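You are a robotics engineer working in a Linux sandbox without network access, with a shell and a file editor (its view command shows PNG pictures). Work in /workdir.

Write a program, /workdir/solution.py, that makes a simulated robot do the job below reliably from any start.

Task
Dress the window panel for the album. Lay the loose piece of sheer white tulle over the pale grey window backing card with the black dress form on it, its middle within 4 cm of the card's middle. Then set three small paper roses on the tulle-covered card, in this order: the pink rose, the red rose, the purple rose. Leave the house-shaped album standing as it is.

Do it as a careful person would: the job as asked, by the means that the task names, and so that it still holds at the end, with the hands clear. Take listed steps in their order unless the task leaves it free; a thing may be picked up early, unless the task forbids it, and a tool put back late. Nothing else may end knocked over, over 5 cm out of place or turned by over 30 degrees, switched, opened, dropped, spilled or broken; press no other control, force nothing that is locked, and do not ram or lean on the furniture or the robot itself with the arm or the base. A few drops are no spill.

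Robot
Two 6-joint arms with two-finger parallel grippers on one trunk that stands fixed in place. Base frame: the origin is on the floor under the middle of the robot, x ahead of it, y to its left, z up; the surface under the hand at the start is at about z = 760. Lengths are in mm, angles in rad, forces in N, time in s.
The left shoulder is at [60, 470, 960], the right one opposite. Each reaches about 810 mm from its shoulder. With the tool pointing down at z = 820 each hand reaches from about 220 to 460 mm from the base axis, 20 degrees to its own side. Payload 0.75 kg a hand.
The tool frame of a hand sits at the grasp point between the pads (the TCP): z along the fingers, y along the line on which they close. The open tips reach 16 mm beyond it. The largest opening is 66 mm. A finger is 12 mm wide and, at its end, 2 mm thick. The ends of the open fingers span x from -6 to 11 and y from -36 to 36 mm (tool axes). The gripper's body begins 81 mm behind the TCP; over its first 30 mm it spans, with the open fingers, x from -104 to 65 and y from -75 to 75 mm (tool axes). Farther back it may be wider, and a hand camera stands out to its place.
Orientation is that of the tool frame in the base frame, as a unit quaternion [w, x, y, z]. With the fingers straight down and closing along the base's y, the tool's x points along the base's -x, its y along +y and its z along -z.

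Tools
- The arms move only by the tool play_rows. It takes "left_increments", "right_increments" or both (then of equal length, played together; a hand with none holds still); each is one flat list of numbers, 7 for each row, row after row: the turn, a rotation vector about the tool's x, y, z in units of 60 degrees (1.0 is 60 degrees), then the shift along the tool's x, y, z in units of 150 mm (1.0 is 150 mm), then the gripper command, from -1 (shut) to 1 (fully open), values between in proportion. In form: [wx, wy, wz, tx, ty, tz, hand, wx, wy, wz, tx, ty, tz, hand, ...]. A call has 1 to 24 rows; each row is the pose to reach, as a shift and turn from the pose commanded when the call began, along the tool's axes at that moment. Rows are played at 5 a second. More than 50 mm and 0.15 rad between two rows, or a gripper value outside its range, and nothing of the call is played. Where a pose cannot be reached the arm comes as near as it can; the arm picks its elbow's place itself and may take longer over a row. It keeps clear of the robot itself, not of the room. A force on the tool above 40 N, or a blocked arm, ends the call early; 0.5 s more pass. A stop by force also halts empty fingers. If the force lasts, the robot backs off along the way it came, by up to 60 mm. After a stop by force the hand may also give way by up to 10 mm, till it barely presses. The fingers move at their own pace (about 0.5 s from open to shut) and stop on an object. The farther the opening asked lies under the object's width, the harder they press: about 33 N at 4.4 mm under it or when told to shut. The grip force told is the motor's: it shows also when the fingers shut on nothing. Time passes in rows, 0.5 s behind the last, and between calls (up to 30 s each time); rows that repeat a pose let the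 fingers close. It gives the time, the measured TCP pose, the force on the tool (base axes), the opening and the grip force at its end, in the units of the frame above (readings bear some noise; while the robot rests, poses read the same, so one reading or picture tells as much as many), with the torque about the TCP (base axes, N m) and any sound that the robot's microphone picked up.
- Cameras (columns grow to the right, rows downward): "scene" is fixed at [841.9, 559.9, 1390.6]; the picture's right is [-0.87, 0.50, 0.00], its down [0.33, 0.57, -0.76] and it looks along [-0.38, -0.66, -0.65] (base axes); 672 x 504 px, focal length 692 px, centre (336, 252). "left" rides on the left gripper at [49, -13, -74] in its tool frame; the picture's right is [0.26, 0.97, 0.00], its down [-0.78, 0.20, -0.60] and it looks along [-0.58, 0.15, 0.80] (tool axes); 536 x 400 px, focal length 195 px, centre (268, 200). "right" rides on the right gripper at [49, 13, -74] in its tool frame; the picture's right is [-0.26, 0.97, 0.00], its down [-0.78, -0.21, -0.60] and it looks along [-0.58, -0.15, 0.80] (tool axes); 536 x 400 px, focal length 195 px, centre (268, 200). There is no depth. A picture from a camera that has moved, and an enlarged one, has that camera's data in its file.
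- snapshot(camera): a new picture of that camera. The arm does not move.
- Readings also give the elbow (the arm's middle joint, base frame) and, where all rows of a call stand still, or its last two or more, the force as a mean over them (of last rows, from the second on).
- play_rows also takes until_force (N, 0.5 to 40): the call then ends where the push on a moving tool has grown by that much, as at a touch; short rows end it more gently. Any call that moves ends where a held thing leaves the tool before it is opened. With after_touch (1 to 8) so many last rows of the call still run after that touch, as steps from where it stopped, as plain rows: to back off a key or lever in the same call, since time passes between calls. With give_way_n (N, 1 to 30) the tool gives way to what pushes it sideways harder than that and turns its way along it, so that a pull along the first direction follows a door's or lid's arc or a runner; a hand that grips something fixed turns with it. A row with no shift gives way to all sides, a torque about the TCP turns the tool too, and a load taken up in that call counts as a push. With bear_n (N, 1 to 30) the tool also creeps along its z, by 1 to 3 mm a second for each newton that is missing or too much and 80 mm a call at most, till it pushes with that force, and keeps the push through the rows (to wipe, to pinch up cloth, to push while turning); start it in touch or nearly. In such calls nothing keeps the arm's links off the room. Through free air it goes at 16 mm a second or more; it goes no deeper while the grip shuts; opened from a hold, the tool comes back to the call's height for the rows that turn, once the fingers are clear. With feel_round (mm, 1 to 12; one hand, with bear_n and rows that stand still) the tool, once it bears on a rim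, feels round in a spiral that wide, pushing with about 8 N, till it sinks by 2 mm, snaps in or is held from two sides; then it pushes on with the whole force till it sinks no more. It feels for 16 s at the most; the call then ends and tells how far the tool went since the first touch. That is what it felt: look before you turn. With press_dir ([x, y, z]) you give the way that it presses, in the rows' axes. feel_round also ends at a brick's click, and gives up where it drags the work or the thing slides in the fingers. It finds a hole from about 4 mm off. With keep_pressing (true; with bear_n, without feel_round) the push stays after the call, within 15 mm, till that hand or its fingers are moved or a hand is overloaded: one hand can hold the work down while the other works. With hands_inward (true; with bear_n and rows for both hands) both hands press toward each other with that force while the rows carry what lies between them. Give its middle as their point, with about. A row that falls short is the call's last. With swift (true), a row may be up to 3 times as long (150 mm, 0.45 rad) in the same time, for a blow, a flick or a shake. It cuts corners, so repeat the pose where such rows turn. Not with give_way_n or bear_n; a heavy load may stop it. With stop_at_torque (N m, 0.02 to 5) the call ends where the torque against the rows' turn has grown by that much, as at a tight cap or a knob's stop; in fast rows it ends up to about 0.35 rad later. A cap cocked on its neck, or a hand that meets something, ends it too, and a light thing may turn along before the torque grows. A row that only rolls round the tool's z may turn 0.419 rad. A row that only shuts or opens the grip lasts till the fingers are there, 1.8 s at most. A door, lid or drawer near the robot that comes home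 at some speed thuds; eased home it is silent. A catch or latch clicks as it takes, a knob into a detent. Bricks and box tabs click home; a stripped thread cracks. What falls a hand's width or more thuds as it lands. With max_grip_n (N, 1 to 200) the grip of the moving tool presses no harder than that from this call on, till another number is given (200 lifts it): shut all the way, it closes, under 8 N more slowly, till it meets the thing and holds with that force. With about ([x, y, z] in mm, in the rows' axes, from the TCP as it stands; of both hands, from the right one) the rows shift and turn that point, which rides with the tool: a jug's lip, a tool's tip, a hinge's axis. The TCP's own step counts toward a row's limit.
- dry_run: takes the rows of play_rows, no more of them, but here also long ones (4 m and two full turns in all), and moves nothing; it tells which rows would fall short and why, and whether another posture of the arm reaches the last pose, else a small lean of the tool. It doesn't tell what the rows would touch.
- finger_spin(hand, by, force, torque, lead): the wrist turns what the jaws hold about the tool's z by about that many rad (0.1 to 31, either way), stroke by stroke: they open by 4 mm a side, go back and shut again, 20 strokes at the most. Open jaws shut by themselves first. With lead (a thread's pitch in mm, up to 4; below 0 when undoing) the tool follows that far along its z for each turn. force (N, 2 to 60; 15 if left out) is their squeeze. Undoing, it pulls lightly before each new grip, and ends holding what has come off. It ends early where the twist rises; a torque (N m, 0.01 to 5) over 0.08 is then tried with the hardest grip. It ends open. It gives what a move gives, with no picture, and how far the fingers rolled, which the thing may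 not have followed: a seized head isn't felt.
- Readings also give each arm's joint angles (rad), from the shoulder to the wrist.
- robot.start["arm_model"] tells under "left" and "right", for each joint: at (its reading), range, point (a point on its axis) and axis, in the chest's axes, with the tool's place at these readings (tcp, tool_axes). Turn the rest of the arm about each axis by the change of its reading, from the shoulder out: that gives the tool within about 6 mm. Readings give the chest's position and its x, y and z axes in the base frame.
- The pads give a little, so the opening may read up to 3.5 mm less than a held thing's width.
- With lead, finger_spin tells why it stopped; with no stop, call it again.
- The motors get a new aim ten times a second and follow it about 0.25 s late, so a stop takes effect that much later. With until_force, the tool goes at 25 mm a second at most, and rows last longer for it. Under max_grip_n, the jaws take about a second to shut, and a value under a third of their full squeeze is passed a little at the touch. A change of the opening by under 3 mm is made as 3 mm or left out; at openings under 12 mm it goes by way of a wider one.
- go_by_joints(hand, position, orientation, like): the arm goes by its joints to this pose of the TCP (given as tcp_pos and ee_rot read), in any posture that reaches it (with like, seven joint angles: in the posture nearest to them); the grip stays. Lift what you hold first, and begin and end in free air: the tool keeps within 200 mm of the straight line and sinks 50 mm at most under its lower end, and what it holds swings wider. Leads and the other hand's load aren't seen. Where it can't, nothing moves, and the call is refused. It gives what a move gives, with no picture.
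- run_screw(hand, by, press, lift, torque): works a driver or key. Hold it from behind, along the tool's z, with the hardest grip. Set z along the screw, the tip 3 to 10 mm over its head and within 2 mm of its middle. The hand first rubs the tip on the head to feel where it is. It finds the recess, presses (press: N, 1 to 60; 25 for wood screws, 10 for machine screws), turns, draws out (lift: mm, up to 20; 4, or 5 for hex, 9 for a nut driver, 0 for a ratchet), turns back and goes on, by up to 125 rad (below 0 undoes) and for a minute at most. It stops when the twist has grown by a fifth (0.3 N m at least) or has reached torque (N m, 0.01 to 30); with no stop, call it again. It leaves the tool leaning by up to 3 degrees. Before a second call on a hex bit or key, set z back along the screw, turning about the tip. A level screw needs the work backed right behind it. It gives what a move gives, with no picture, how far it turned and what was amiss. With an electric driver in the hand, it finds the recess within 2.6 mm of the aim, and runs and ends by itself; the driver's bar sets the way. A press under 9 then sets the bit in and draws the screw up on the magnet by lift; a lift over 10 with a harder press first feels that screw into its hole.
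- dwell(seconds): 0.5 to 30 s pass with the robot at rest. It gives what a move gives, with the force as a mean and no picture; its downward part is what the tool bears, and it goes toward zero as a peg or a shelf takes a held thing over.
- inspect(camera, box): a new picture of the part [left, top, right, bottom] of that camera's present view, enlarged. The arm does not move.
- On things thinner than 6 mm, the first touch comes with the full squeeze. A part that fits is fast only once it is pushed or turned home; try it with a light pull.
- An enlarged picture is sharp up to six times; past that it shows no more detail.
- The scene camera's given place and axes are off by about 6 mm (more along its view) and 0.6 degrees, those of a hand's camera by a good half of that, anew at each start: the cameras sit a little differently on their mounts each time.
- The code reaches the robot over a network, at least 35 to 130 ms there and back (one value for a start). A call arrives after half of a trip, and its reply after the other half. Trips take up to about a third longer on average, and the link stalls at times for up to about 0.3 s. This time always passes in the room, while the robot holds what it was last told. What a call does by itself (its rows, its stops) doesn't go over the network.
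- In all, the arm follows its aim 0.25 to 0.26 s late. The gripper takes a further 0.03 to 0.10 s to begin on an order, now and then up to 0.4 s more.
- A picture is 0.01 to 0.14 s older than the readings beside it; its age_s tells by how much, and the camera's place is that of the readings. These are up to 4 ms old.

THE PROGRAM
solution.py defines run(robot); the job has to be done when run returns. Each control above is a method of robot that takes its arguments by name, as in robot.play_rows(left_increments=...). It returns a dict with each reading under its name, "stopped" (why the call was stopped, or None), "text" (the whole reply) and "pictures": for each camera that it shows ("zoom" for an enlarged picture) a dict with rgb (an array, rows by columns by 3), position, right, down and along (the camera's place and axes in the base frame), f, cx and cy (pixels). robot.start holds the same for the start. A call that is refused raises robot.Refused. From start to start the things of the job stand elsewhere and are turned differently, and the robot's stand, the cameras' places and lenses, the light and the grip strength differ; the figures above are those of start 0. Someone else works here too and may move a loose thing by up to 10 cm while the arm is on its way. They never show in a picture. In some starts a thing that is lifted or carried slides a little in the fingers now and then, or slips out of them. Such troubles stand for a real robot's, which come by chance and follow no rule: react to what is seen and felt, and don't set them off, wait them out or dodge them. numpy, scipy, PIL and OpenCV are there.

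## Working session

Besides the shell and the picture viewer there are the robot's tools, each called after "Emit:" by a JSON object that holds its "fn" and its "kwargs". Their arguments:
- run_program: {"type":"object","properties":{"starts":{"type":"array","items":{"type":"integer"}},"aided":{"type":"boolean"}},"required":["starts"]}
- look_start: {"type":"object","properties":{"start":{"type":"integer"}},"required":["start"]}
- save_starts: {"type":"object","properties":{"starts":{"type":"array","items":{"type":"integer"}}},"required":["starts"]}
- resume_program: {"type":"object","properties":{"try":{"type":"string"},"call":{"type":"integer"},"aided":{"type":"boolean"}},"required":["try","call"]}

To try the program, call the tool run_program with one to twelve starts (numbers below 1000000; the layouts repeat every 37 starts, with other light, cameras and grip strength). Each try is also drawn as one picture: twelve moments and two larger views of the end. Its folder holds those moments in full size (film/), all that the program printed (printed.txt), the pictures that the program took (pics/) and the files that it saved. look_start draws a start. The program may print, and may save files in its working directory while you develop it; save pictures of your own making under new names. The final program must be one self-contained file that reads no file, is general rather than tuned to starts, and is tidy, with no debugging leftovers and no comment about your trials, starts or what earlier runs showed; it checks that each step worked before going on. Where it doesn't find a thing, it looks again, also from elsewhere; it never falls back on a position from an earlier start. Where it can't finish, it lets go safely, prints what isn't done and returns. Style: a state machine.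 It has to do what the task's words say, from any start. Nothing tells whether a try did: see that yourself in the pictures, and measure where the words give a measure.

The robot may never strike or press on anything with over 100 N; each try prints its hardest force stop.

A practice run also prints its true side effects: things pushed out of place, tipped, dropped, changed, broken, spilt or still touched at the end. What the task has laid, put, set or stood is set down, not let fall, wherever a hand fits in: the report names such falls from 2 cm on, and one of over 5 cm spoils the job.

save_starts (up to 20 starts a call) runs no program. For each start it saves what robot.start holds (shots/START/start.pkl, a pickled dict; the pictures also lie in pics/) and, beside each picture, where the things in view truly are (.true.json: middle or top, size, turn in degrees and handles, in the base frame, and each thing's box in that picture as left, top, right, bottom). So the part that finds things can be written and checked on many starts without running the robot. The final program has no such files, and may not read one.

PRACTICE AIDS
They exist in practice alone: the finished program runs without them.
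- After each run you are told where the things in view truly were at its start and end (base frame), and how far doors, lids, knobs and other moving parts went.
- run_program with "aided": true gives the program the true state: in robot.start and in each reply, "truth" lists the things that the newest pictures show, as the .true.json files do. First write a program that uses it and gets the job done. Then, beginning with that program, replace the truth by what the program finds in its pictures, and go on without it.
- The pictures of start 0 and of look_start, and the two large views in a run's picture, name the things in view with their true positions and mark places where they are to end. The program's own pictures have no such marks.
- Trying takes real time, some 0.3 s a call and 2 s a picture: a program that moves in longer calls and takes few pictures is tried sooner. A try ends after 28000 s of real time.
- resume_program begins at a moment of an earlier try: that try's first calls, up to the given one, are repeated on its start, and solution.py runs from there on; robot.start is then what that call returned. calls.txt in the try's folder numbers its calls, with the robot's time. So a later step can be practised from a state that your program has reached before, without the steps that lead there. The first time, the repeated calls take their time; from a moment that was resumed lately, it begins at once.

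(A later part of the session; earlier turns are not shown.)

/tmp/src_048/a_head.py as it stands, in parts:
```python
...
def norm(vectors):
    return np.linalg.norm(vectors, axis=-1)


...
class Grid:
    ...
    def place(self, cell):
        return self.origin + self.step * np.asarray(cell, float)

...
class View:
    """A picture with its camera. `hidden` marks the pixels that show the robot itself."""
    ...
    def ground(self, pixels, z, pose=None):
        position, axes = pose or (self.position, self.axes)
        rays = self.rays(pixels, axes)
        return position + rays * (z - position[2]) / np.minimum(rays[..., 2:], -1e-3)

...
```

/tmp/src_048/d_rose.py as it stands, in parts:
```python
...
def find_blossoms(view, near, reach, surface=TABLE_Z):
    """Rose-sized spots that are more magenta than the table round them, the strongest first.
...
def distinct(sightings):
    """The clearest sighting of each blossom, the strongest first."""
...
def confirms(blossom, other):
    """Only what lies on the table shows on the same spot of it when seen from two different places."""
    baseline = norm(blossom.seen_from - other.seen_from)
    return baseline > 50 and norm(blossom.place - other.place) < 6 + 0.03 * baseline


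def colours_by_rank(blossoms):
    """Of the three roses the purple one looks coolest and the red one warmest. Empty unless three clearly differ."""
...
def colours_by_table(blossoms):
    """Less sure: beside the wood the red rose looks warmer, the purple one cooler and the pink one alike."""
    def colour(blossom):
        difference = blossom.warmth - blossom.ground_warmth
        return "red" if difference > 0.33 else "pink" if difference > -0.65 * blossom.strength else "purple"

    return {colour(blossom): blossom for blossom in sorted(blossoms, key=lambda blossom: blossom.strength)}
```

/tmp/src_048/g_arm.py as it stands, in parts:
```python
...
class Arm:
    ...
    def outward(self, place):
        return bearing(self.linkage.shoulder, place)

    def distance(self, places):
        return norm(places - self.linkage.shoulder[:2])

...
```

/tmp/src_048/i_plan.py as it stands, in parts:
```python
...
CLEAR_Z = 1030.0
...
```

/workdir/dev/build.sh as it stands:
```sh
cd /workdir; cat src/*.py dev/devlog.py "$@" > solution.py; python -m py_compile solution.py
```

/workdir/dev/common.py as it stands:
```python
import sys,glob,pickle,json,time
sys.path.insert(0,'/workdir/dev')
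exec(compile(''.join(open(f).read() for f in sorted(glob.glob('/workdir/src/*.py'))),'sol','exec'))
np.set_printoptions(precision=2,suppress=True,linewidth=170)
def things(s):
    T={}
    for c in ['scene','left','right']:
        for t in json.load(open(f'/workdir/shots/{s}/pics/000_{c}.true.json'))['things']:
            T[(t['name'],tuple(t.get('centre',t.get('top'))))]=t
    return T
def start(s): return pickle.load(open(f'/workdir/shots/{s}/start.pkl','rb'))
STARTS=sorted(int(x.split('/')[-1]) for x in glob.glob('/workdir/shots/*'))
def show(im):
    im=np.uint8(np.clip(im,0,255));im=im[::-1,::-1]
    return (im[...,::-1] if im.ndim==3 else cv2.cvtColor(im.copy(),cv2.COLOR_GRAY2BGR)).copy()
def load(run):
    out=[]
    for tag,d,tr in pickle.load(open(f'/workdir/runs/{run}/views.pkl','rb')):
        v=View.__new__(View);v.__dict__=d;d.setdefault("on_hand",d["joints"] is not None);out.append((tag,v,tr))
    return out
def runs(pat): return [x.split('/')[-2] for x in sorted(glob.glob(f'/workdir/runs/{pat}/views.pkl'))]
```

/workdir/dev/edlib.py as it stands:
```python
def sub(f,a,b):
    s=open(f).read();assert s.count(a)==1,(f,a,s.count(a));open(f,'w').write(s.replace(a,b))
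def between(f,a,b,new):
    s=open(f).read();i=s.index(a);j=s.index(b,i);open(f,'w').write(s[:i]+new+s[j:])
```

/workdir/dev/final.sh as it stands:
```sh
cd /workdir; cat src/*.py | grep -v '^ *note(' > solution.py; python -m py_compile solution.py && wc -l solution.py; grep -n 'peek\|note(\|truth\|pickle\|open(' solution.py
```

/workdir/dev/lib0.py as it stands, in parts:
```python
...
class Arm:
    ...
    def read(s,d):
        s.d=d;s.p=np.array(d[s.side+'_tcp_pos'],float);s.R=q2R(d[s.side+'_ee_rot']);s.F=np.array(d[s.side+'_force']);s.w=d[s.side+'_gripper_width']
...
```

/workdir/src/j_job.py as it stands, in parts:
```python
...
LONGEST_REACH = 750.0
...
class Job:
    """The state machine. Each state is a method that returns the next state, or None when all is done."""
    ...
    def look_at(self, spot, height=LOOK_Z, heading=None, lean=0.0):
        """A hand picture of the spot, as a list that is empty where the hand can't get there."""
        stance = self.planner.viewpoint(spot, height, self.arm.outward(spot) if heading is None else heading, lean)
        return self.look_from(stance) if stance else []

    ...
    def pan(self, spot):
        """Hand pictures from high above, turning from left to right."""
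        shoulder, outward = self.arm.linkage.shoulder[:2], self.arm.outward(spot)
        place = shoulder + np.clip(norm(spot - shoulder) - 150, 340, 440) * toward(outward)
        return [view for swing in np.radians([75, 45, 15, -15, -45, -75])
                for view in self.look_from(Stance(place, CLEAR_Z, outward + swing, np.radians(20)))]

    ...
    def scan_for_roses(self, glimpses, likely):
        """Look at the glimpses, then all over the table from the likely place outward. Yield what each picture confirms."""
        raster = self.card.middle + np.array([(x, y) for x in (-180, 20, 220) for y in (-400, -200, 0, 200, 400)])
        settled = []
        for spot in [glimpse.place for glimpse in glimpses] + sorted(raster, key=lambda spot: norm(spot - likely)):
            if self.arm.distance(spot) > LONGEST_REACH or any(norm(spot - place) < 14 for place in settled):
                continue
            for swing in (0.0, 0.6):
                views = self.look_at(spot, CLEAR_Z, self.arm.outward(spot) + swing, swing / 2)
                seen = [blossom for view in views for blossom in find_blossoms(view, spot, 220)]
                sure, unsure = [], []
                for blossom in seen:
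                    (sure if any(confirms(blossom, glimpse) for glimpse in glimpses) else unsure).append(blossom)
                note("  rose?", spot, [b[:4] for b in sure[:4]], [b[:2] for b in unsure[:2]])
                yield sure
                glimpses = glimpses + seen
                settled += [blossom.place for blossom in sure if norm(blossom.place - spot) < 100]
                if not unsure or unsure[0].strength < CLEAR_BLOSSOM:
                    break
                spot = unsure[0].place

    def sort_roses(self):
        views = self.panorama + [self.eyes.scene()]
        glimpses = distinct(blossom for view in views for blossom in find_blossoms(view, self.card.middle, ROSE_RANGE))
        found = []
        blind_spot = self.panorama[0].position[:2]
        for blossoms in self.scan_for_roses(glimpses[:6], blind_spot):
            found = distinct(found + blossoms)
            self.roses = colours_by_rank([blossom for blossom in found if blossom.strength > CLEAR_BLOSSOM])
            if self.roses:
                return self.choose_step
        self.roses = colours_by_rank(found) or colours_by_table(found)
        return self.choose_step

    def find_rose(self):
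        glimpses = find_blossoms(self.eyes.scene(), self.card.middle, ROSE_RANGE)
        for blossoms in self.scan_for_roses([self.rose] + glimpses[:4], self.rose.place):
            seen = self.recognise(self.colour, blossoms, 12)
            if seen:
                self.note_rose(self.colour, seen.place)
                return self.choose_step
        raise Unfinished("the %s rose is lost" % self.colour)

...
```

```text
truly, at the end (base frame, mm): tulle piece middle [203.0, 298.0, 763.0], its own corners [[132.0, 303.0, 760.0], [214.0, 234.0, 760.0], [272.0, 291.0, 760.0], [190.0, 361.0, 760.0]], 100% lying open; window backing top [315.0, 416.0, 763.0], turned -47.0 degrees; paper rose middle [81.0, 730.0, 764.0], turned 35.0 degrees; mini album middle [606.0, 344.0, 866.0], turned 34.0 degrees; window backing middle [315.0, 416.0, 762.0], turned -45.0 degrees; craft mat top [421.0, 395.0, 761.0], turned -45.0 degrees; large tulle bow middle [583.0, 284.0, 955.0], its own corners [[635.0, 309.0, 946.0], [574.0, 275.0, 977.0], [561.0, 265.0, 923.0], [536.0, 259.0, 932.0]], 33% lying open; small tulle bow middle [663.0, 325.0, 969.0], its own corners [[647.0, 306.0, 995.0], [664.0, 318.0, 998.0], [686.0, 329.0, 994.0], [637.0, 302.0, 987.0]], 23% lying open; flowered album page middle [612.0, 329.0, 850.0], turned to 9.6 degrees (shut 0.0, open 255.0); striped album page middle [611.0, 323.0, 847.0], turned to 8.5 degrees (shut 0.0, open 255.0); album cover middle [628.0, 297.0, 860.0], turned to 24.8 degrees (shut 0.0, open 255.0); card tag middle [429.0, 719.0, 761.0], turned -42.0 degrees; glue bottle middle [558.0, 738.0, 855.0], turned -32.0 degrees; card tag middle [373.0, 769.0, 761.0], turned -47.0 degrees; desk lamp head middle [439.0, 873.0, 1141.0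], turned to 0.0 degrees (shut 0.0, open 50.0); desk caddy middle [535.0, 782.0, 865.0], turned -32.0 degrees
truly, parts that move: flowered album page turns from 0 (shut) to 255 (open) degrees: 9.6 at the start, 9.6 to 9.6 on the way, 9.6 at the end; striped album page turns from 0 (shut) to 255 (open) degrees: 8.5 at the start, 8.5 to 8.5 on the way, 8.5 at the end; album cover turns from 0 (shut) to 255 (open) degrees: 24.8 at the start, 24.8 to 24.8 on the way, 24.8 at the end; desk lamp head turns from 0 (shut) to 50 (open) degrees: 0 at the start, 0 to 0 on the way, 0 at the end; dotted album page turns from 0 (shut) to 255 (open) degrees: 2.7 at the start, 2.7 to 2.7 on the way, 2.7 at the end; large tulle bow knot turns from 0 (shut) to 188 (open) degrees: -0.7 at the start, -0.7 to -0.7 on the way, -0.7 at the end; small tulle bow knot turns from 0 (shut) to 188 (open) degrees: -0.5 at the start, -0.5 to -0.5 on the way, -0.5 at the end; tool case lid turns from 0 (shut) to 108 (open) degrees: -0 at the start, -0 to -0 on the way, -0 at the end
Not done: lay the tulle, set the pink rose, set the red rose, set the purple rose (the tulle is out of reach).

start 188: the program ran to its end; ended at 229 s after 150 calls; force stops 0; side effects: none; picture: runs/049_start188/film.png
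truly, at the start (base frame, mm): tulle piece middle [304.0, 17.0, 763.0], its own corners [[258.0, 71.0, 760.0], [266.0, -36.0, 760.0], [348.0, -36.0, 760.0], [340.0, 71.0, 760.0]], 100% lying open; window backing top [467.0, 22.0, 763.0], turned -92.0 degrees; paper rose middle [472.0, 304.0, 764.0], turned -159.0 degrees; paper rose middle [607.0, 309.0, 764.0], turned -89.0 degrees; paper rose middle [406.0, 295.0, 764.0], turned 49.0 degrees; mini album middle [632.0, -172.0, 866.0], turned 58.0 degrees; window backing middle [467.0, 22.0, 762.0], turned -90.0 degrees; large tulle bow knot middle [630.0, -228.0, 954.0], turned to -0.1 degrees (shut 0.0, open 188.0); craft mat top [527.0, -68.0, 761.0], turned -90.0 degrees; large tulle bow middle [634.0, -237.0, 956.0], its own corners [[673.0, -193.0, 946.0], [629.0, -248.0, 978.0], [622.0, -263.0, 923.0], [601.0, -278.0, 932.0]], 33% lying open; dotted album page middle [630.0, -172.0, 850.0], turned to 2.8 degrees (shut 0.0, open 255.0); flowered album page middle [643.0, -184.0, 850.0], turned to 9.6 degrees (shut 0.0, open 255.0); striped album page middle [645.0, -190.0, 847.0], turned to 8.5 degrees (shut 0.0, open 255.0); small tulle bow knot middle [689.0, -164.0, 954.0], turned to -0.1 degrees (shut 0.0, open 188.0); small tulle bow middle [692.0, -167.0, 969.0], its own corners [[684.0, -191.0, 995.0], [695.0, -173.0, 999.0], [711.0, -154.0, 994.0], [677.0, -198.0, 987.0]], 23% lying open; album cover middle [671.0, -207.0, 860.0], turned to 24.8 degrees (shut 0.0, open 255.0)
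truly, at the end (base frame, mm): tulle piece middle [465.0, 29.0, 765.0], its own corners [[423.0, 86.0, 763.0], [425.0, -22.0, 763.0], [500.0, -29.0, 763.0], [505.0, 79.0, 763.0]], 100% lying open; window backing top [467.0, 22.0, 763.0], turned -92.0 degrees; paper rose middle [459.0, 53.0, 769.0], turned -156.0 degrees; paper rose middle [457.0, 23.0, 768.0], turned -110.0 degrees; paper rose middle [449.0, -4.0, 767.0], turned 125.0 degrees; mini album middle [632.0, -172.0, 866.0], turned 58.0 degrees; large tulle bow middle [634.0, -237.0, 956.0], its own corners [[673.0, -193.0, 946.0], [629.0, -248.0, 978.0], [622.0, -263.0, 923.0], [601.0, -278.0, 932.0]], 33% lying open; large tulle bow knot middle [630.0, -228.0, 954.0], turned to -0.1 degrees (shut 0.0, open 188.0)
truly, parts that move: large tulle bow knot turns from 0 (shut) to 188 (open) degrees: -0.1 at the start, -0.1 to -0.1 on the way, -0.1 at the end; dotted album page turns from 0 (shut) to 255 (open) degrees: 2.8 at the start, 2.7 to 2.8 on the way, 2.7 at the end; flowered album page turns from 0 (shut) to 255 (open) degrees: 9.6 at the start, 9.6 to 9.6 on the way, 9.6 at the end; striped album page turns from 0 (shut) to 255 (open) degrees: 8.5 at the start, 8.4 to 8.5 on the way, 8.4 at the end; small tulle bow knot turns from 0 (shut) to 188 (open) degrees: -0.1 at the start, -0.1 to -0.1 on the way, -0.1 at the end; album cover turns from 0 (shut) to 255 (open) degrees: 24.8 at the start, 24.8 to 24.8 on the way, 24.8 at the end; desk lamp head turns from 0 (shut) to 50 (open) degrees: 0 at the start, 0 to 0 on the way, 0 at the end

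start 189: the program ran to its end; ended at 157 s after 92 calls; force stops 0; side effects: none; picture: runs/049_start189/film.png
truly, at the start (base frame, mm): tulle piece middle [304.0, 17.0, 763.0], its own corners [[258.0, 71.0, 760.0], [266.0, -36.0, 760.0], [348.0, -36.0, 760.0], [340.0, 71.0, 760.0]], 100% lying open; window backing top [467.0, 22.0, 763.0], turned -92.0 degrees; paper rose middle [388.0, 286.0, 764.0], turned 136.0 degrees; paper rose middle [573.0, 373.0, 764.0], turned -46.0 degrees; paper rose middle [296.0, 250.0, 764.0], turned -98.0 degrees; mini album middle [630.0, -195.0, 866.0], turned 53.0 degrees; window backing middle [467.0, 22.0, 762.0], turned -90.0 degrees; craft mat top [527.0, -68.0, 761.0], turned -90.0 degrees; large tulle bow knot middle [623.0, -251.0, 954.0], turned to -0.2 degrees (shut 0.0, open 188.0); large tulle bow middle [627.0, -260.0, 956.0], its own corners [[669.0, -219.0, 946.0], [621.0, -271.0, 978.0], [613.0, -285.0, 923.0], [590.0, -298.0, 932.0]], 32% lying open; dotted album page middle [628.0, -195.0, 850.0], turned to 2.8 degrees (shut 0.0, open 255.0); flowered album page middle [640.0, -207.0, 850.0], turned to 9.6 degrees (shut 0.0, open 255.0); striped album page middle [642.0, -214.0, 847.0], turned to 8.5 degrees (shut 0.0, open 255.0); small tulle bow knot middle [687.0, -192.0, 954.0], turned to -0.0 degrees (shut 0.0, open 188.0); small tulle bow middle [690.0, -195.0, 969.0], its own corners [[680.0, -218.0, 995.0], [693.0, -201.0, 999.0], [710.0, -184.0, 994.0], [673.0, -225.0, 987.0]], 24% lying open; album cover middle [666.0, -233.0, 860.0], turned to 24.8 degrees (shut 0.0, open 255.0)
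truly, at the end (base frame, mm): tulle piece middle [479.0, 24.0, 770.0], its own corners [[440.0, 83.0, 763.0], [440.0, -25.0, 763.0], [509.0, -34.0, 768.0], [520.0, 70.0, 762.0]], 98% lying open; window backing top [467.0, 22.0, 763.0], turned -92.0 degrees; paper rose middle [388.0, 286.0, 764.0], turned 136.0 degrees; paper rose middle [573.0, 373.0, 764.0], turned -46.0 degrees; paper rose middle [296.0, 250.0, 764.0], turned -98.0 degrees; mini album middle [630.0, -195.0, 866.0], turned 53.0 degrees; large tulle bow middle [627.0, -260.0, 956.0], its own corners [[669.0, -219.0, 946.0], [621.0, -271.0, 978.0], [613.0, -285.0, 923.0], [590.0, -298.0, 932.0]], 32% lying open; large tulle bow knot middle [623.0, -251.0, 954.0], turned to -0.2 degrees (shut 0.0, open 188.0); window frame middle [554.0, 605.0, 761.0], turned -93.0 degrees
truly, parts that move: large tulle bow knot turns from 0 (shut) to 188 (open) degrees: -0.2 at the start, -0.2 to -0.2 on the way, -0.2 at the end; dotted album page turns from 0 (shut) to 255 (open) degrees: 2.8 at the start, 2.8 to 2.8 on the way, 2.8 at the end; flowered album page turns from 0 (shut) to 255 (open) degrees: 9.6 at the start, 9.6 to 9.6 on the way, 9.6 at the end; striped album page turns from 0 (shut) to 255 (open) degrees: 8.5 at the start, 8.5 to 8.5 on the way, 8.5 at the end; small tulle bow knot turns from 0 (shut) to 188 (open) degrees: -0 at the start, -0 to -0 on the way, -0 at the end; album cover turns from 0 (shut) to 255 (open) degrees: 24.8 at the start, 24.8 to 24.8 on the way, 24.8 at the end; desk lamp head turns from 0 (shut) to 50 (open) degrees: 0 at the start, 0 to 0 on the way, 0 at the end; punch lever turns from 0 (shut) to 32 (open) degrees: -0 at the start, -0 to -0 on the way, -0 at the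 end
Not done: set the pink rose, set the red rose, set the purple rose (the pink rose wasn't found).

start 190: the program ran to its end; ended at 263 s after 162 calls; force stops 0; side effects: none; picture: runs/049_start190/film.png
truly, at the start (base frame, mm): tulle piece middle [304.0, -33.0, 763.0], its own corners [[258.0, 21.0, 760.0], [266.0, -86.0, 760.0], [348.0, -86.0, 760.0], [340.0, 21.0, 760.0]], 100% lying open; window backing top [467.0, -28.0, 763.0], turned -92.0 degrees; paper rose middle [438.0, 252.0, 764.0], turned -155.0 degrees; paper rose middle [513.0, 131.0, 764.0], turned -1.0 degrees; paper rose middle [254.0, 207.0, 764.0], turned 13.0 degrees; mini album middle [567.0, -279.0, 866.0], turned -63.0 degrees; large tulle bow middle [510.0, -249.0, 956.0], its own corners [[529.0, -304.0, 946.0], [503.0, -238.0, 978.0], [494.0, -225.0, 923.0], [491.0, -199.0, 932.0]], 33% lying open; large tulle bow knot middle [520.0, -249.0, 954.0], turned to -0.1 degrees (shut 0.0, open 188.0); album cover middle [517.0, -295.0, 860.0], turned to 24.8 degrees (shut 0.0, open 255.0); striped album page middle [546.0, -281.0, 847.0], turned to 8.5 degrees (shut 0.0, open 255.0); flowered album page middle [552.0, -283.0, 850.0], turned to 9.6 degrees (shut 0.0, open 255.0); small tulle bow knot middle [546.0, -332.0, 954.0], turned to -0.1 degrees (shut 0.0, open 188.0); small tulle bow middle [542.0, -333.0, 969.0], its own corners [[525.0, -315.0, 995.0], [535.0, -333.0, 999.0], [543.0, -356.0, 994.0], [522.0, -305.0, 987.0]], 23% lying open; dotted album page middle [569.0, -277.0, 850.0], turned to 2.7 degrees (shut 0.0, open 255.0); craft mat top [527.0, -118.0, 761.0], turned -90.0 degrees; window backing middle [467.0, -28.0, 762.0],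 turned -90.0 degrees
truly, at the end (base frame, mm): tulle piece middle [471.0, -21.0, 766.0], its own corners [[424.0, 32.0, 764.0], [437.0, -75.0, 763.0], [511.0, -75.0, 767.0], [507.0, 32.0, 763.0]], 100% lying open; window backing top [467.0, -28.0, 763.0], turned -92.0 degrees; paper rose middle [450.0, 3.0, 768.0], turned -69.0 degrees; paper rose middle [453.0, -25.0, 767.0], turned -8.0 degrees; paper rose middle [452.0, -49.0, 768.0], turned 130.0 degrees; mini album middle [567.0, -279.0, 866.0], turned -63.0 degrees; small tulle bow middle [542.0, -333.0, 969.0], its own corners [[525.0, -315.0, 995.0], [535.0, -333.0, 999.0], [543.0, -356.0, 994.0], [522.0, -305.0, 987.0]], 23% lying open; small tulle bow knot middle [546.0, -332.0, 954.0], turned to -0.1 degrees (shut 0.0, open 188.0); large tulle bow middle [510.0, -249.0, 956.0], its own corners [[529.0, -304.0, 946.0], [503.0, -238.0, 978.0], [494.0, -225.0, 923.0], [491.0, -199.0, 932.0]], 33% lying open; large tulle bow knot middle [520.0, -249.0, 954.0], turned to -0.2 degrees (shut 0.0, open 188.0); album cover middle [517.0, -295.0, 860.0], turned to 24.9 degrees (shut 0.0, open 255.0); album twine middle [603.0, -378.0, 861.0]; striped album page middle [546.0, -281.0, 847.0], turned to 8.4 degrees (shut 0.0, open 255.0); flowered album page middle [552.0, -283.0, 850.0], turned to 9.6 degrees (shut 0.0, open 255.0); dotted album page middle [569.0, -277.0, 850.0], turned to 2.7 degrees (shut 0.0, open 255.0); card tag middle [530.0, -240.0, 825.0], turned -73.0 degrees
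truly, parts that move: large tulle bow knot turns from 0 (shut) to 188 (open) degrees: -0.1 at the start, -0.2 to -0.1 on the way, -0.2 at the end; album cover turns from 0 (shut) to 255 (open) degrees: 24.8 at the start, 24.8 to 24.9 on the way, 24.9 at the end; striped album page turns from 0 (shut) to 255 (open) degrees: 8.5 at the start, 8.4 to 8.5 on the way, 8.4 at the end; flowered album page turns from 0 (shut) to 255 (open) degrees: 9.6 at the start, 9.6 to 9.6 on the way, 9.6 at the end; small tulle bow knot turns from 0 (shut) to 188 (open) degrees: -0.1 at the start, -0.1 to -0.1 on the way, -0.1 at the end; dotted album page turns from 0 (shut) to 255 (open) degrees: 2.7 at the start, 2.7 to 2.7 on the way, 2.7 at the end
```

```bash
cd /workdir && ls runs/049_start189/pics/*.png | xargs -n1 basename | tr '\n' ' '; cat > dev/t_189.py <<'E'
from common import *
import common
common.note=lambda *a:None
def pic(f):
    d=json.load(open(f[:-4]+'.json'));d['rgb']=cv2.imread(f)[...,::-1];return View(d)
fs=sorted(glob.glob('/workdir/runs/049_start189/pics/*.png'))
ims=[]
for f in fs[-21:]:
    v=pic(f);B=find_blossoms(v,np.array([430.,280]),260)
    print(f.split('/')[-1],[(b.place.round().tolist(),round(float(b.strength),2),round(float(b.warmth),2),round(float(b.ground_warmth),2)) for b in B[:4]])
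    if len(B)>=2 and 'left' in f:ims.append(v.rgb[...,::-1])
cv2.imwrite('/workdir/dev/m1.png',np.hstack(ims[:2]))
E
cd dev && python t_189.py
```

```text
000_left.png 000_right.png 000_scene.png 004_scene.png 007_left.png 009_left.png 011_left.png 014_left.png 016_left.png 018_left.png 021_left.png 023_left.png 024_zoom.png 027_left.png 029_left.png 032_left.png 034_left.png 037_left.png 038_zoom.png 039_scene.png 041_left.png 042_zoom.png 046_left.png 047_zoom.png 063_left.png 064_zoom.png 079_left.png 080_zoom.png 081_scene.png 083_left.png 086_left.png 088_left.png 091_left.png 093_left.png 095_left.png 098_left.png 100_left.png 102_left.png 105_left.png 107_left.png 109_left.png 041_left.png []
042_zoom.png [([312.0, 246.0], 0.44, 0.05, 0.57)]
046_left.png []
047_zoom.png [([312.0, 246.0], 0.4, 0.03, 0.49)]
063_left.png []
064_zoom.png []
079_left.png []
080_zoom.png []
081_scene.png [([586.0, 369.0], 0.5, 1.39, 0.43), ([312.0, 247.0], 0.41, 0.19, 0.56), ([402.0, 283.0], 0.25, 0.58, 0.48)]
083_left.png [([581.0, 370.0], 0.7, 1.59, 0.45)]
086_left.png [([585.0, 366.0], 0.41, 1.28, 0.52), ([300.0, 240.0], 0.39, 0.05, 0.53), ([393.0, 276.0], 0.3, 0.54, 0.5)]
088_left.png [([299.0, 237.0], 0.41, 0.03, 0.52), ([586.0, 361.0], 0.35, 1.19, 0.44), ([393.0, 273.0], 0.26, 0.42, 0.49)]
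091_left.png []
093_left.png [([584.0, 364.0], 0.44, 1.27, 0.44), ([298.0, 239.0], 0.41, 0.05, 0.52), ([392.0, 275.0], 0.27, 0.51, 0.49)]
095_left.png [([300.0, 237.0], 0.41, 0.04, 0.52), ([587.0, 362.0], 0.29, 1.22, 0.45), ([394.0, 273.0], 0.27, 0.47, 0.5)]
098_left.png []
100_left.png [([579.0, 366.0], 0.64, 1.53, 0.45)]
102_left.png []
105_left.png [([582.0, 371.0], 0.59, 1.46, 0.4), ([686.0, 240.0], 0.12, 0.84, 0.76)]
107_left.png []
109_left.png []
```

View /workdir/dev/m1.png

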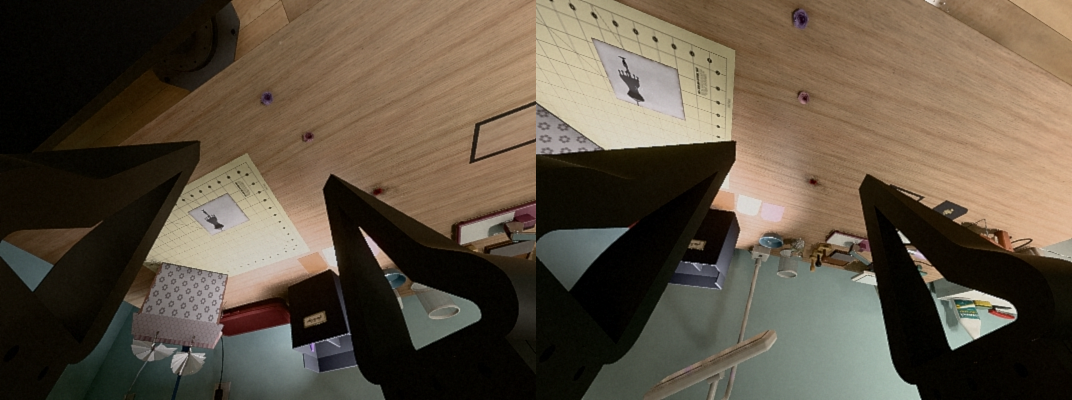

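```bash
cd /workdir && sh dev/build.sh && grep -n 'hidden' -B6 -A3 src/h_eyes.py | head -70
```

```text
63-            axes = view.axes @ self.arm.mount[1].T
64-            view.joints = self.arm.linkage.joints(view.position - axes @ self.arm.mount[0], axes)
65-        return self.correct(view)
66-
67-    def correct(self, view):
68-        view.position, view.axes = self.camera_pose(view, self.errors)
69:        view.hidden = self.fingers_in(view) if view.on_hand else self.hand_in(view)
70-        return view
71-
72-    def hand_in(self, view):
```

Emit:
{"fn": "run_program", "kwargs": {"starts": [189], "aided": true}}

```text
start 189: the program ran to its end; ended at 237 s after 151 calls; force stops 0; side effects: none; picture: runs/050_start189/film.png
truly, at the start (base frame, mm): tulle piece middle [304.0, 17.0, 763.0], its own corners [[258.0, 71.0, 760.0], [266.0, -36.0, 760.0], [348.0, -36.0, 760.0], [340.0, 71.0, 760.0]], 100% lying open; window backing top [467.0, 22.0, 763.0], turned -92.0 degrees; paper rose middle [388.0, 286.0, 764.0], turned 136.0 degrees; paper rose middle [573.0, 373.0, 764.0], turned -46.0 degrees; paper rose middle [296.0, 250.0, 764.0], turned -98.0 degrees; mini album middle [630.0, -195.0, 866.0], turned 53.0 degrees; window backing middle [467.0, 22.0, 762.0], turned -90.0 degrees; craft mat top [527.0, -68.0, 761.0], turned -90.0 degrees; large tulle bow knot middle [623.0, -251.0, 954.0], turned to -0.2 degrees (shut 0.0, open 188.0); large tulle bow middle [627.0, -260.0, 956.0], its own corners [[669.0, -219.0, 946.0], [621.0, -271.0, 978.0], [613.0, -285.0, 923.0], [590.0, -298.0, 932.0]], 32% lying open; dotted album page middle [628.0, -195.0, 850.0], turned to 2.8 degrees (shut 0.0, open 255.0); flowered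 album page middle [640.0, -207.0, 850.0], turned to 9.6 degrees (shut 0.0, open 255.0); striped album page middle [642.0, -214.0, 847.0], turned to 8.5 degrees (shut 0.0, open 255.0); small tulle bow knot middle [687.0, -192.0, 954.0], turned to -0.0 degrees (shut 0.0, open 188.0); small tulle bow middle [690.0, -195.0, 969.0], its own corners [[680.0, -218.0, 995.0], [693.0, -201.0, 999.0], [710.0, -184.0, 994.0], [673.0, -225.0, 987.0]], 24% lying open; album cover middle [666.0, -233.0, 860.0], turned to 24.8 degrees (shut 0.0, open 255.0)
truly, at the end (base frame, mm): tulle piece middle [464.0, 20.0, 767.0], its own corners [[430.0, 81.0, 764.0], [422.0, -26.0, 763.0], [490.0, -40.0, 768.0], [510.0, 63.0, 765.0]], 98% lying open; window backing top [467.0, 22.0, 763.0], turned -92.0 degrees; paper rose middle [461.0, 49.0, 768.0], turned -136.0 degrees; paper rose middle [452.0, 22.0, 768.0], turned -90.0 degrees; paper rose middle [448.0, -7.0, 768.0], turned 3.0 degrees; mini album middle [630.0, -195.0, 866.0], turned 53.0 degrees; large tulle bow middle [627.0, -260.0, 956.0], its own corners [[669.0, -219.0, 946.0], [621.0, -271.0, 978.0], [613.0, -285.0, 923.0], [590.0, -298.0, 932.0]], 32% lying open; large tulle bow knot middle [623.0, -251.0, 954.0], turned to -0.2 degrees (shut 0.0, open 188.0); window frame middle [554.0, 605.0, 761.0], turned -93.0 degrees
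truly, parts that move: large tulle bow knot turns from 0 (shut) to 188 (open) degrees: -0.2 at the start, -0.2 to -0.2 on the way, -0.2 at the end; dotted album page turns from 0 (shut) to 255 (open) degrees: 2.8 at the start, 2.7 to 2.8 on the way, 2.7 at the end; flowered album page turns from 0 (shut) to 255 (open) degrees: 9.6 at the start, 9.6 to 9.6 on the way, 9.6 at the end; striped album page turns from 0 (shut) to 255 (open) degrees: 8.5 at the start, 8.4 to 8.5 on the way, 8.4 at the end; small tulle bow knot turns from 0 (shut) to 188 (open) degrees: -0 at the start, -0 to -0 on the way, -0 at the end; album cover turns from 0 (shut) to 255 (open) degrees: 24.8 at the start, 24.8 to 24.8 on the way, 24.8 at the end; desk lamp head turns from 0 (shut) to 50 (open) degrees: 0 at the start, 0 to 0 on the way, 0 at the end
```

```bash
cd /workdir && cp /tmp/solution_048.py solution.py; grep '^cal\|rose?\|tall' runs/050_start189/log.txt | cut -c1-330; sed -n 72,100p src/h_eyes.py; python - <<'E'
import sys;sys.path.insert(0,'/workdir/dev')
from common import *
import common
common.note=lambda *a:None
for tag,v,tr in load('050_start189'):
    if tag in('look_around','sort_roses','sort_roses_z'):
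        B=find_blossoms(v,np.array([470.,20]),520)
        print(tag,[(b.place.round().tolist(),round(float(b.strength),2),round(float(b.warmth),2)) for b in B[:4]])
for f in sorted(glob.glob('/workdir/runs/049_start189/pics/*left.json'))[-12:]:
    d=json.load(open(f));print(f[-13:-10],np.round(d['position']),np.round(d['along'],2),end=' | ')
E
```

```text
  tall 2 approach -47.87
cal 453 8 8 True [0.3, -0.1, 0.6, -0.4, 1.6, 0.6] [0.2, 1.4, 0.0]
  tall 5 approach -48.04
  rose? [565.9, 376.0] [[[563.5, 374.4], 0.7, 1.6, 0.44]] []
  rose? [287.2, 251.1] [[[287.0, 252.0], 0.37, 0.04, 0.52], [[379.1, 288.1], 0.26, 0.46, 0.49]] []
    def hand_in(self, view):
        position, axes = self.arm.linkage.pose(view.joints + self.errors[self.JOINTS])
        pixels = np.clip(view.project(position + hand_skin(view.opening + 10) @ axes.T), -1e4, 1e4)
        return grow(cv2.fillConvexPoly(np.zeros(view.rgb.shape[:2], np.uint8), cv2.convexHull(np.int32(pixels)), 1), 8)

    def fingers_in(self, view):
        mask = np.zeros(view.rgb.shape[:2], np.uint8)
        for side in (-1, 1):
            edges = np.array([[8.5, 0, 16], [20, 36, -40], [-22, 0, -50], [-4, 0, 16]]) + [0, view.opening / 2, 0]
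            apex, outer, inner, heel = view.project(edges * [1, side, 1], self.mount(self.errors))
            outer, inner = apex + 5 * (outer - apex), heel + 5 * (inner - heel)
            cv2.fillPoly(mask, [np.int32([apex, outer, outer + [0, 900], inner, heel])], 1)
        return grow(mask, 3 if self.tip_sightings else 10)

    def hand(self):
        return self.adopt(self.robot.snapshot(camera=self.arm.side)["pictures"][self.arm.side], on_hand=True)

    def scene(self):
        return self.adopt(self.robot.snapshot(camera="scene")["pictures"]["scene"])

    def zoom(self, xy, radius):
        """An enlarged scene picture that takes in this radius (mm) round a spot of the table."""
        overview, spot = self.correct(self.overview), at_height(xy, TABLE_Z)
        size = np.array(overview.rgb.shape[1::-1], float)
        half = size * np.clip(overview.focal * radius / norm(spot - overview.position) / size[1], 1 / 12, 0.49)
        middle = np.clip(overview.project(spot), half, size - half)
        box = [int(edge) for edge in np.r_[middle - half, middle + half]]
        return self.adopt(self.robot.inspect(camera="scene", box=box)["pictures"]["zoom"])

look_around [([287.0, 251.0], 0.45, 0.06), ([566.0, 376.0], 0.29, 1.36), ([380.0, 288.0], 0.28, 0.51)]
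look_around [([566.0, 377.0], 0.38, 1.34), ([379.0, 288.0], 0.28, 0.5), ([918.0, -28.0], 0.24, 0.99)]
look_around [([566.0, 376.0], 0.51, 1.41), ([381.0, 288.0], 0.29, 0.47)]
look_around []
look_around []
look_around []
look_around []
sort_roses_z [([831.0, 155.0], 0.58, -0.5), ([566.0, 375.0], 0.5, 1.42), ([892.0, -25.0], 0.41, 1.18), ([850.0, 176.0], 0.4, -0.38)]
sort_roses [([564.0, 374.0], 0.7, 1.6)]
sort_roses [([566.0, 377.0], 0.39, 1.27), ([287.0, 252.0], 0.37, 0.04), ([379.0, 288.0], 0.26, 0.46), ([908.0, -43.0], 0.1, 1.31)]
083 [ 480.  377. 1117.] [ 0.68  0.01 -0.73] | 086 [ 240.  278. 1120.] [ 0.54 -0.31 -0.78] | 088 [ 230.  257. 1108.] [ 0.77  0.19 -0.61] | 091 [ 242.   66. 1121.] [ 0.42 -0.48 -0.78] | 093 [ 234.  251. 1121.] [ 0.52 -0.35 -0.78] | 095 [ 232.  258. 1108.] [ 0.77  0.2  -0.61] | 098 [ 366.  123. 1110.] [ 0.65 -0.46 -0.6 ] | 100 [ 427.  238. 1121.] [ 0.6  -0.17 -0.78] | 102 [ 206.   -6. 1101.] [ 0.42 -0.73 -0.53] | 105 [ 428.  416. 1119.] [ 0.62  0.08 -0.78] | 107 [ 506.  280. 1103.] [ 0.83 -0.16 -0.53] | 109 [ 532.  421. 1108.] [ 0.79  0.09 -0.6 ] | 
```

```bash
cd /workdir && cat > /tmp/ed5.py <<'E'
exec(open('/workdir/dev/edlib.py').read())
J='src/j_job.py'
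sub(J,'''        settled = []
        for spot in [glimpse.place for glimpse in glimpses] + sorted(''','''        hints = [glimpse.place for glimpse in glimpses if self.arm.distance(glimpse.place) < LONGEST_REACH]
        settled = []
        for spot in hints[:6] + sorted(''')
sub(J,'''            for swing in (0.0, 0.6):
                views = self.look_at(spot, CLEAR_Z, self.arm.outward(spot) + swing, swing / 2)''','''            for swing in (0.0, 0.6, -0.6):
                views = self.look_at(spot, CLEAR_Z, self.arm.outward(spot) + swing, abs(swing) / 2)''')
sub(J,'self.scan_for_roses(glimpses[:6], blind_spot)','self.scan_for_roses(glimpses, blind_spot)')
sub(J,'[self.rose] + glimpses[:4]','[self.rose] + glimpses')
sub(J,'''        self.roses = colours_by_rank(found) or colours_by_table(found)
        return self.choose_step
''','''        self.roses = colours_by_rank(found)
        if not self.roses and self.visits[self.sort_roses, self.steps_done] == 1:
            self.panorama = self.pan(self.card.middle + [80, 0])
            return self.sort_roses
        self.roses = self.roses or colours_by_table(found)
        return self.choose_step
''')
E
python /tmp/ed5.py && sed -i 's/self.pan(self.card.middle + \[80, 0\])/self.pan(found[0].place if found else TABLE_MIDDLE)/' src/j_job.py && cat > dev/t_conf.py <<'E'
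from common import *
import common
common.note=lambda *a:None
# with all glimpses as evidence: how many false blossoms get confirmed, and is the naming right?
bad=0;n=0
for r in runs('0[345]*'):
    V=load(r);P=[v for t,v,_ in V if t=='look_around'][:6]+[v for t,v,_ in V if t=='sort_roses_z'];S=[(v,tr) for t,v,tr in V if t=='sort_roses']
    if not S or S[0][1] is None:continue
    T=np.array([x['centre'][:2] for _,_,tr in V[:30] for x in tr or [] if x['name']=='paper rose'])
    C=[x['centre'][:2] for _,_,tr in V for x in tr or [] if x['name']=='window backing' and 'centre' in x][0]
    G=distinct(b for v in P for b in find_blossoms(v,np.array(C),520));n+=1
    for v,tr in S:
        spot=v.ground(v.centre+[0,-110],760)[:2]
        for b in find_blossoms(v,spot,220):
            if any(confirms(b,g) for g in G) and norm(T-b.place).min()>30:print(r,'false',b.place.round(),round(float(b.strength),2),round(float(b.warmth),2));bad+=1
print(n,bad)
E
cd dev && timeout 560 python t_conf.py | tail -20
```

```text
25 0
```

```bash
cd /workdir && cat > dev/x9.py <<'E'

_sc=Job.scan_for_roses
def scan_for_roses(s,glimpses,likely):
    if s.roses:return _sc(s,glimpses,likely)
    return iter([]) if s.visits[s.sort_roses,0]==1 else _sc(s,[],likely)
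Job.scan_for_roses=scan_for_roses
E
sh dev/build.sh dev/x9.py
```

```text
(no output)
```

Emit:
{"fn": "run_program", "kwargs": {"starts": [189,155], "aided": true}}

```text
start 189: the program ran to its end; ended at 276 s after 173 calls; force stops 0; side effects: none; picture: runs/051_start189/film.png
truly, at the start (base frame, mm): tulle piece middle [304.0, 17.0, 763.0], its own corners [[258.0, 71.0, 760.0], [266.0, -36.0, 760.0], [348.0, -36.0, 760.0], [340.0, 71.0, 760.0]], 100% lying open; window backing top [467.0, 22.0, 763.0], turned -92.0 degrees; paper rose middle [388.0, 286.0, 764.0], turned 136.0 degrees; paper rose middle [573.0, 373.0, 764.0], turned -46.0 degrees; paper rose middle [296.0, 250.0, 764.0], turned -98.0 degrees; mini album middle [630.0, -195.0, 866.0], turned 53.0 degrees; window backing middle [467.0, 22.0, 762.0], turned -90.0 degrees; craft mat top [527.0, -68.0, 761.0], turned -90.0 degrees; large tulle bow knot middle [623.0, -251.0, 954.0], turned to -0.2 degrees (shut 0.0, open 188.0); large tulle bow middle [627.0, -260.0, 956.0], its own corners [[669.0, -219.0, 946.0], [621.0, -271.0, 978.0], [613.0, -285.0, 923.0], [590.0, -298.0, 932.0]], 32% lying open; dotted album page middle [628.0, -195.0, 850.0], turned to 2.8 degrees (shut 0.0, open 255.0); flowered album page middle [640.0, -207.0, 850.0], turned to 9.6 degrees (shut 0.0, open 255.0); striped album page middle [642.0, -214.0, 847.0], turned to 8.5 degrees (shut 0.0, open 255.0); small tulle bow knot middle [687.0, -192.0, 954.0], turned to -0.0 degrees (shut 0.0, open 188.0); small tulle bow middle [690.0, -195.0, 969.0], its own corners [[680.0, -218.0, 995.0], [693.0, -201.0, 999.0], [710.0, -184.0, 994.0], [673.0, -225.0, 987.0]], 24% lying open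; album cover middle [666.0, -233.0, 860.0], turned to 24.8 degrees (shut 0.0, open 255.0)
truly, at the end (base frame, mm): tulle piece middle [479.0, 24.0, 766.0], its own corners [[437.0, 82.0, 764.0], [441.0, -26.0, 763.0], [511.0, -32.0, 768.0], [519.0, 72.0, 764.0]], 99% lying open; window backing top [467.0, 22.0, 763.0], turned -92.0 degrees; paper rose middle [461.0, 49.0, 768.0], turned -154.0 degrees; paper rose middle [456.0, 24.0, 768.0], turned -89.0 degrees; paper rose middle [450.0, -2.0, 768.0], turned 4.0 degrees; mini album middle [630.0, -195.0, 866.0], turned 53.0 degrees; large tulle bow middle [627.0, -260.0, 956.0], its own corners [[669.0, -219.0, 946.0], [621.0, -271.0, 978.0], [613.0, -285.0, 923.0], [590.0, -298.0, 932.0]], 32% lying open; large tulle bow knot middle [623.0, -251.0, 954.0], turned to -0.2 degrees (shut 0.0, open 188.0); window frame middle [554.0, 605.0, 761.0], turned -93.0 degrees
truly, parts that move: large tulle bow knot turns from 0 (shut) to 188 (open) degrees: -0.2 at the start, -0.2 to -0.2 on the way, -0.2 at the end; dotted album page turns from 0 (shut) to 255 (open) degrees: 2.8 at the start, 2.7 to 2.8 on the way, 2.7 at the end; flowered album page turns from 0 (shut) to 255 (open) degrees: 9.6 at the start, 9.6 to 9.6 on the way, 9.6 at the end; striped album page turns from 0 (shut) to 255 (open) degrees: 8.5 at the start, 8.4 to 8.5 on the way, 8.4 at the end; small tulle bow knot turns from 0 (shut) to 188 (open) degrees: -0 at the start, -0 to -0 on the way, -0 at the end; album cover turns from 0 (shut) to 255 (open) degrees: 24.8 at the start, 24.8 to 24.8 on the way, 24.8 at the end; desk lamp head turns from 0 (shut) to 50 (open) degrees: 0 at the start, 0 to 0 on the way, 0 at the end

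start 155: the program ran to its end; ended at 419 s after 265 calls; force stops 0; side effects: none; picture: runs/051_start155/film.png
truly, at the start (base frame, mm): tulle piece middle [298.0, -203.0, 763.0], its own corners [[303.0, -132.0, 760.0], [234.0, -214.0, 760.0], [291.0, -272.0, 760.0], [361.0, -190.0, 760.0]], 100% lying open; window backing top [416.0, -315.0, 763.0], turned -137.0 degrees; paper rose middle [404.0, -127.0, 764.0], turned -78.0 degrees; paper rose middle [736.0, -213.0, 764.0], turned 136.0 degrees; paper rose middle [580.0, -75.0, 764.0], turned 139.0 degrees; mini album middle [378.0, -567.0, 866.0], turned -8.0 degrees; window backing middle [416.0, -315.0, 762.0], turned -135.0 degrees; craft mat top [395.0, -421.0, 761.0], turned -135.0 degrees; large tulle bow middle [320.0, -597.0, 956.0], its own corners [[376.0, -613.0, 946.0], [307.0, -597.0, 978.0], [291.0, -596.0, 923.0], [268.0, -583.0, 932.0]], 33% lying open; dotted album page middle [377.0, -566.0, 850.0], turned to 2.8 degrees (shut 0.0, open 255.0); flowered album page middle [372.0, -582.0, 850.0], turned to 9.6 degrees (shut 0.0, open 255.0); striped album page middle [367.0, -587.0, 847.0], turned to 8.4 degrees (shut 0.0, open 255.0); small tulle bow middle [408.0, -620.0, 969.0], its own corners [[383.0, -623.0, 995.0], [403.0, -625.0, 999.0], [427.0, -632.0, 994.0], [373.0, -620.0, 987.0]], 23% lying open; album cover middle [362.0, -618.0, 860.0], turned to 24.8 degrees (shut 0.0, open 255.0)
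truly, at the end (base frame, mm): tulle piece middle [407.0, -316.0, 766.0], its own corners [[416.0, -246.0, 763.0], [346.0, -329.0, 763.0], [386.0, -376.0, 763.0], [469.0, -309.0, 763.0]], 94% lying open; window backing top [417.0, -316.0, 763.0], turned -137.0 degrees; paper rose middle [430.0, -283.0, 768.0], turned 151.0 degrees; paper rose middle [402.0, -308.0, 768.0], turned 111.0 degrees; paper rose middle [385.0, -324.0, 768.0], turned 111.0 degrees; mini album middle [378.0, -567.0, 866.0], turned -8.0 degrees; large tulle bow knot middle [326.0, -589.0, 954.0], turned to -0.3 degrees (shut 0.0, open 188.0); large tulle bow middle [320.0, -597.0, 956.0], its own corners [[376.0, -613.0, 946.0], [307.0, -597.0, 978.0], [291.0, -596.0, 923.0], [268.0, -583.0, 932.0]], 33% lying open; small tulle bow middle [408.0, -620.0, 969.0], its own corners [[383.0, -623.0, 995.0], [403.0, -625.0, 999.0], [427.0, -632.0, 994.0], [373.0, -620.0, 987.0]], 23% lying open; dotted album page middle [377.0, -566.0, 850.0], turned to 2.6 degrees (shut 0.0, open 255.0); flowered album page middle [372.0, -582.0, 850.0], turned to 9.5 degrees (shut 0.0, open 255.0); striped album page middle [367.0, -587.0, 847.0], turned to 8.3 degrees (shut 0.0, open 255.0); album cover middle [362.0, -618.0, 860.0], turned to 24.9 degrees (shut 0.0, open 255.0); craft mat top [395.0, -421.0, 761.0], turned -135.0 degrees; window backing middle [417.0, -316.0, 762.0], turned -135.0 degrees
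truly, parts that move: dotted album page turns from 0 (shut) to 255 (open) degrees: 2.8 at the start, 2.6 to 2.8 on the way, 2.6 at the end; flowered album page turns from 0 (shut) to 255 (open) degrees: 9.6 at the start, 9.5 to 9.6 on the way, 9.5 at the end; striped album page turns from 0 (shut) to 255 (open) degrees: 8.4 at the start, 8.3 to 8.4 on the way, 8.3 at the end; album cover turns from 0 (shut) to 255 (open) degrees: 24.8 at the start, 24.8 to 24.9 on the way, 24.9 at the end; large tulle bow knot turns from 0 (shut) to 188 (open) degrees: -0.3 at the start, -0.3 to -0.3 on the way, -0.3 at the end; small tulle bow knot turns from 0 (shut) to 188 (open) degrees: -0.1 at the start, -0.1 to -0.1 on the way, -0.1 at the end; desk lamp head turns from 0 (shut) to 50 (open) degrees: 0 at the start, 0 to 0 on the way, 0 at the end
```

```bash
cd /workdir && python dev/rlog.py '051*' | cut -c1-700; sh dev/final.sh; python dev/unused.py | grep -v __init__; cp solution.py /tmp/solution_052.py; rm -rf /tmp/src_052; cp -r src /tmp/src_052
```

```text
051_start155 PT P P SET [82,0,66] P SET PT P SET [79,0,68] P SET [81,0,67] [92,0,75] P SET [80,6,69] [79,0,66] [91,0,75]  

051_start189 PT P SET [81,0,65] P SET [80,0,65] [91,0,66] P SET [81,0,66] [80,0,65] [91,0,67]  

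1532 solution.py
local find_posture total
local find_posture total
longest 136
```

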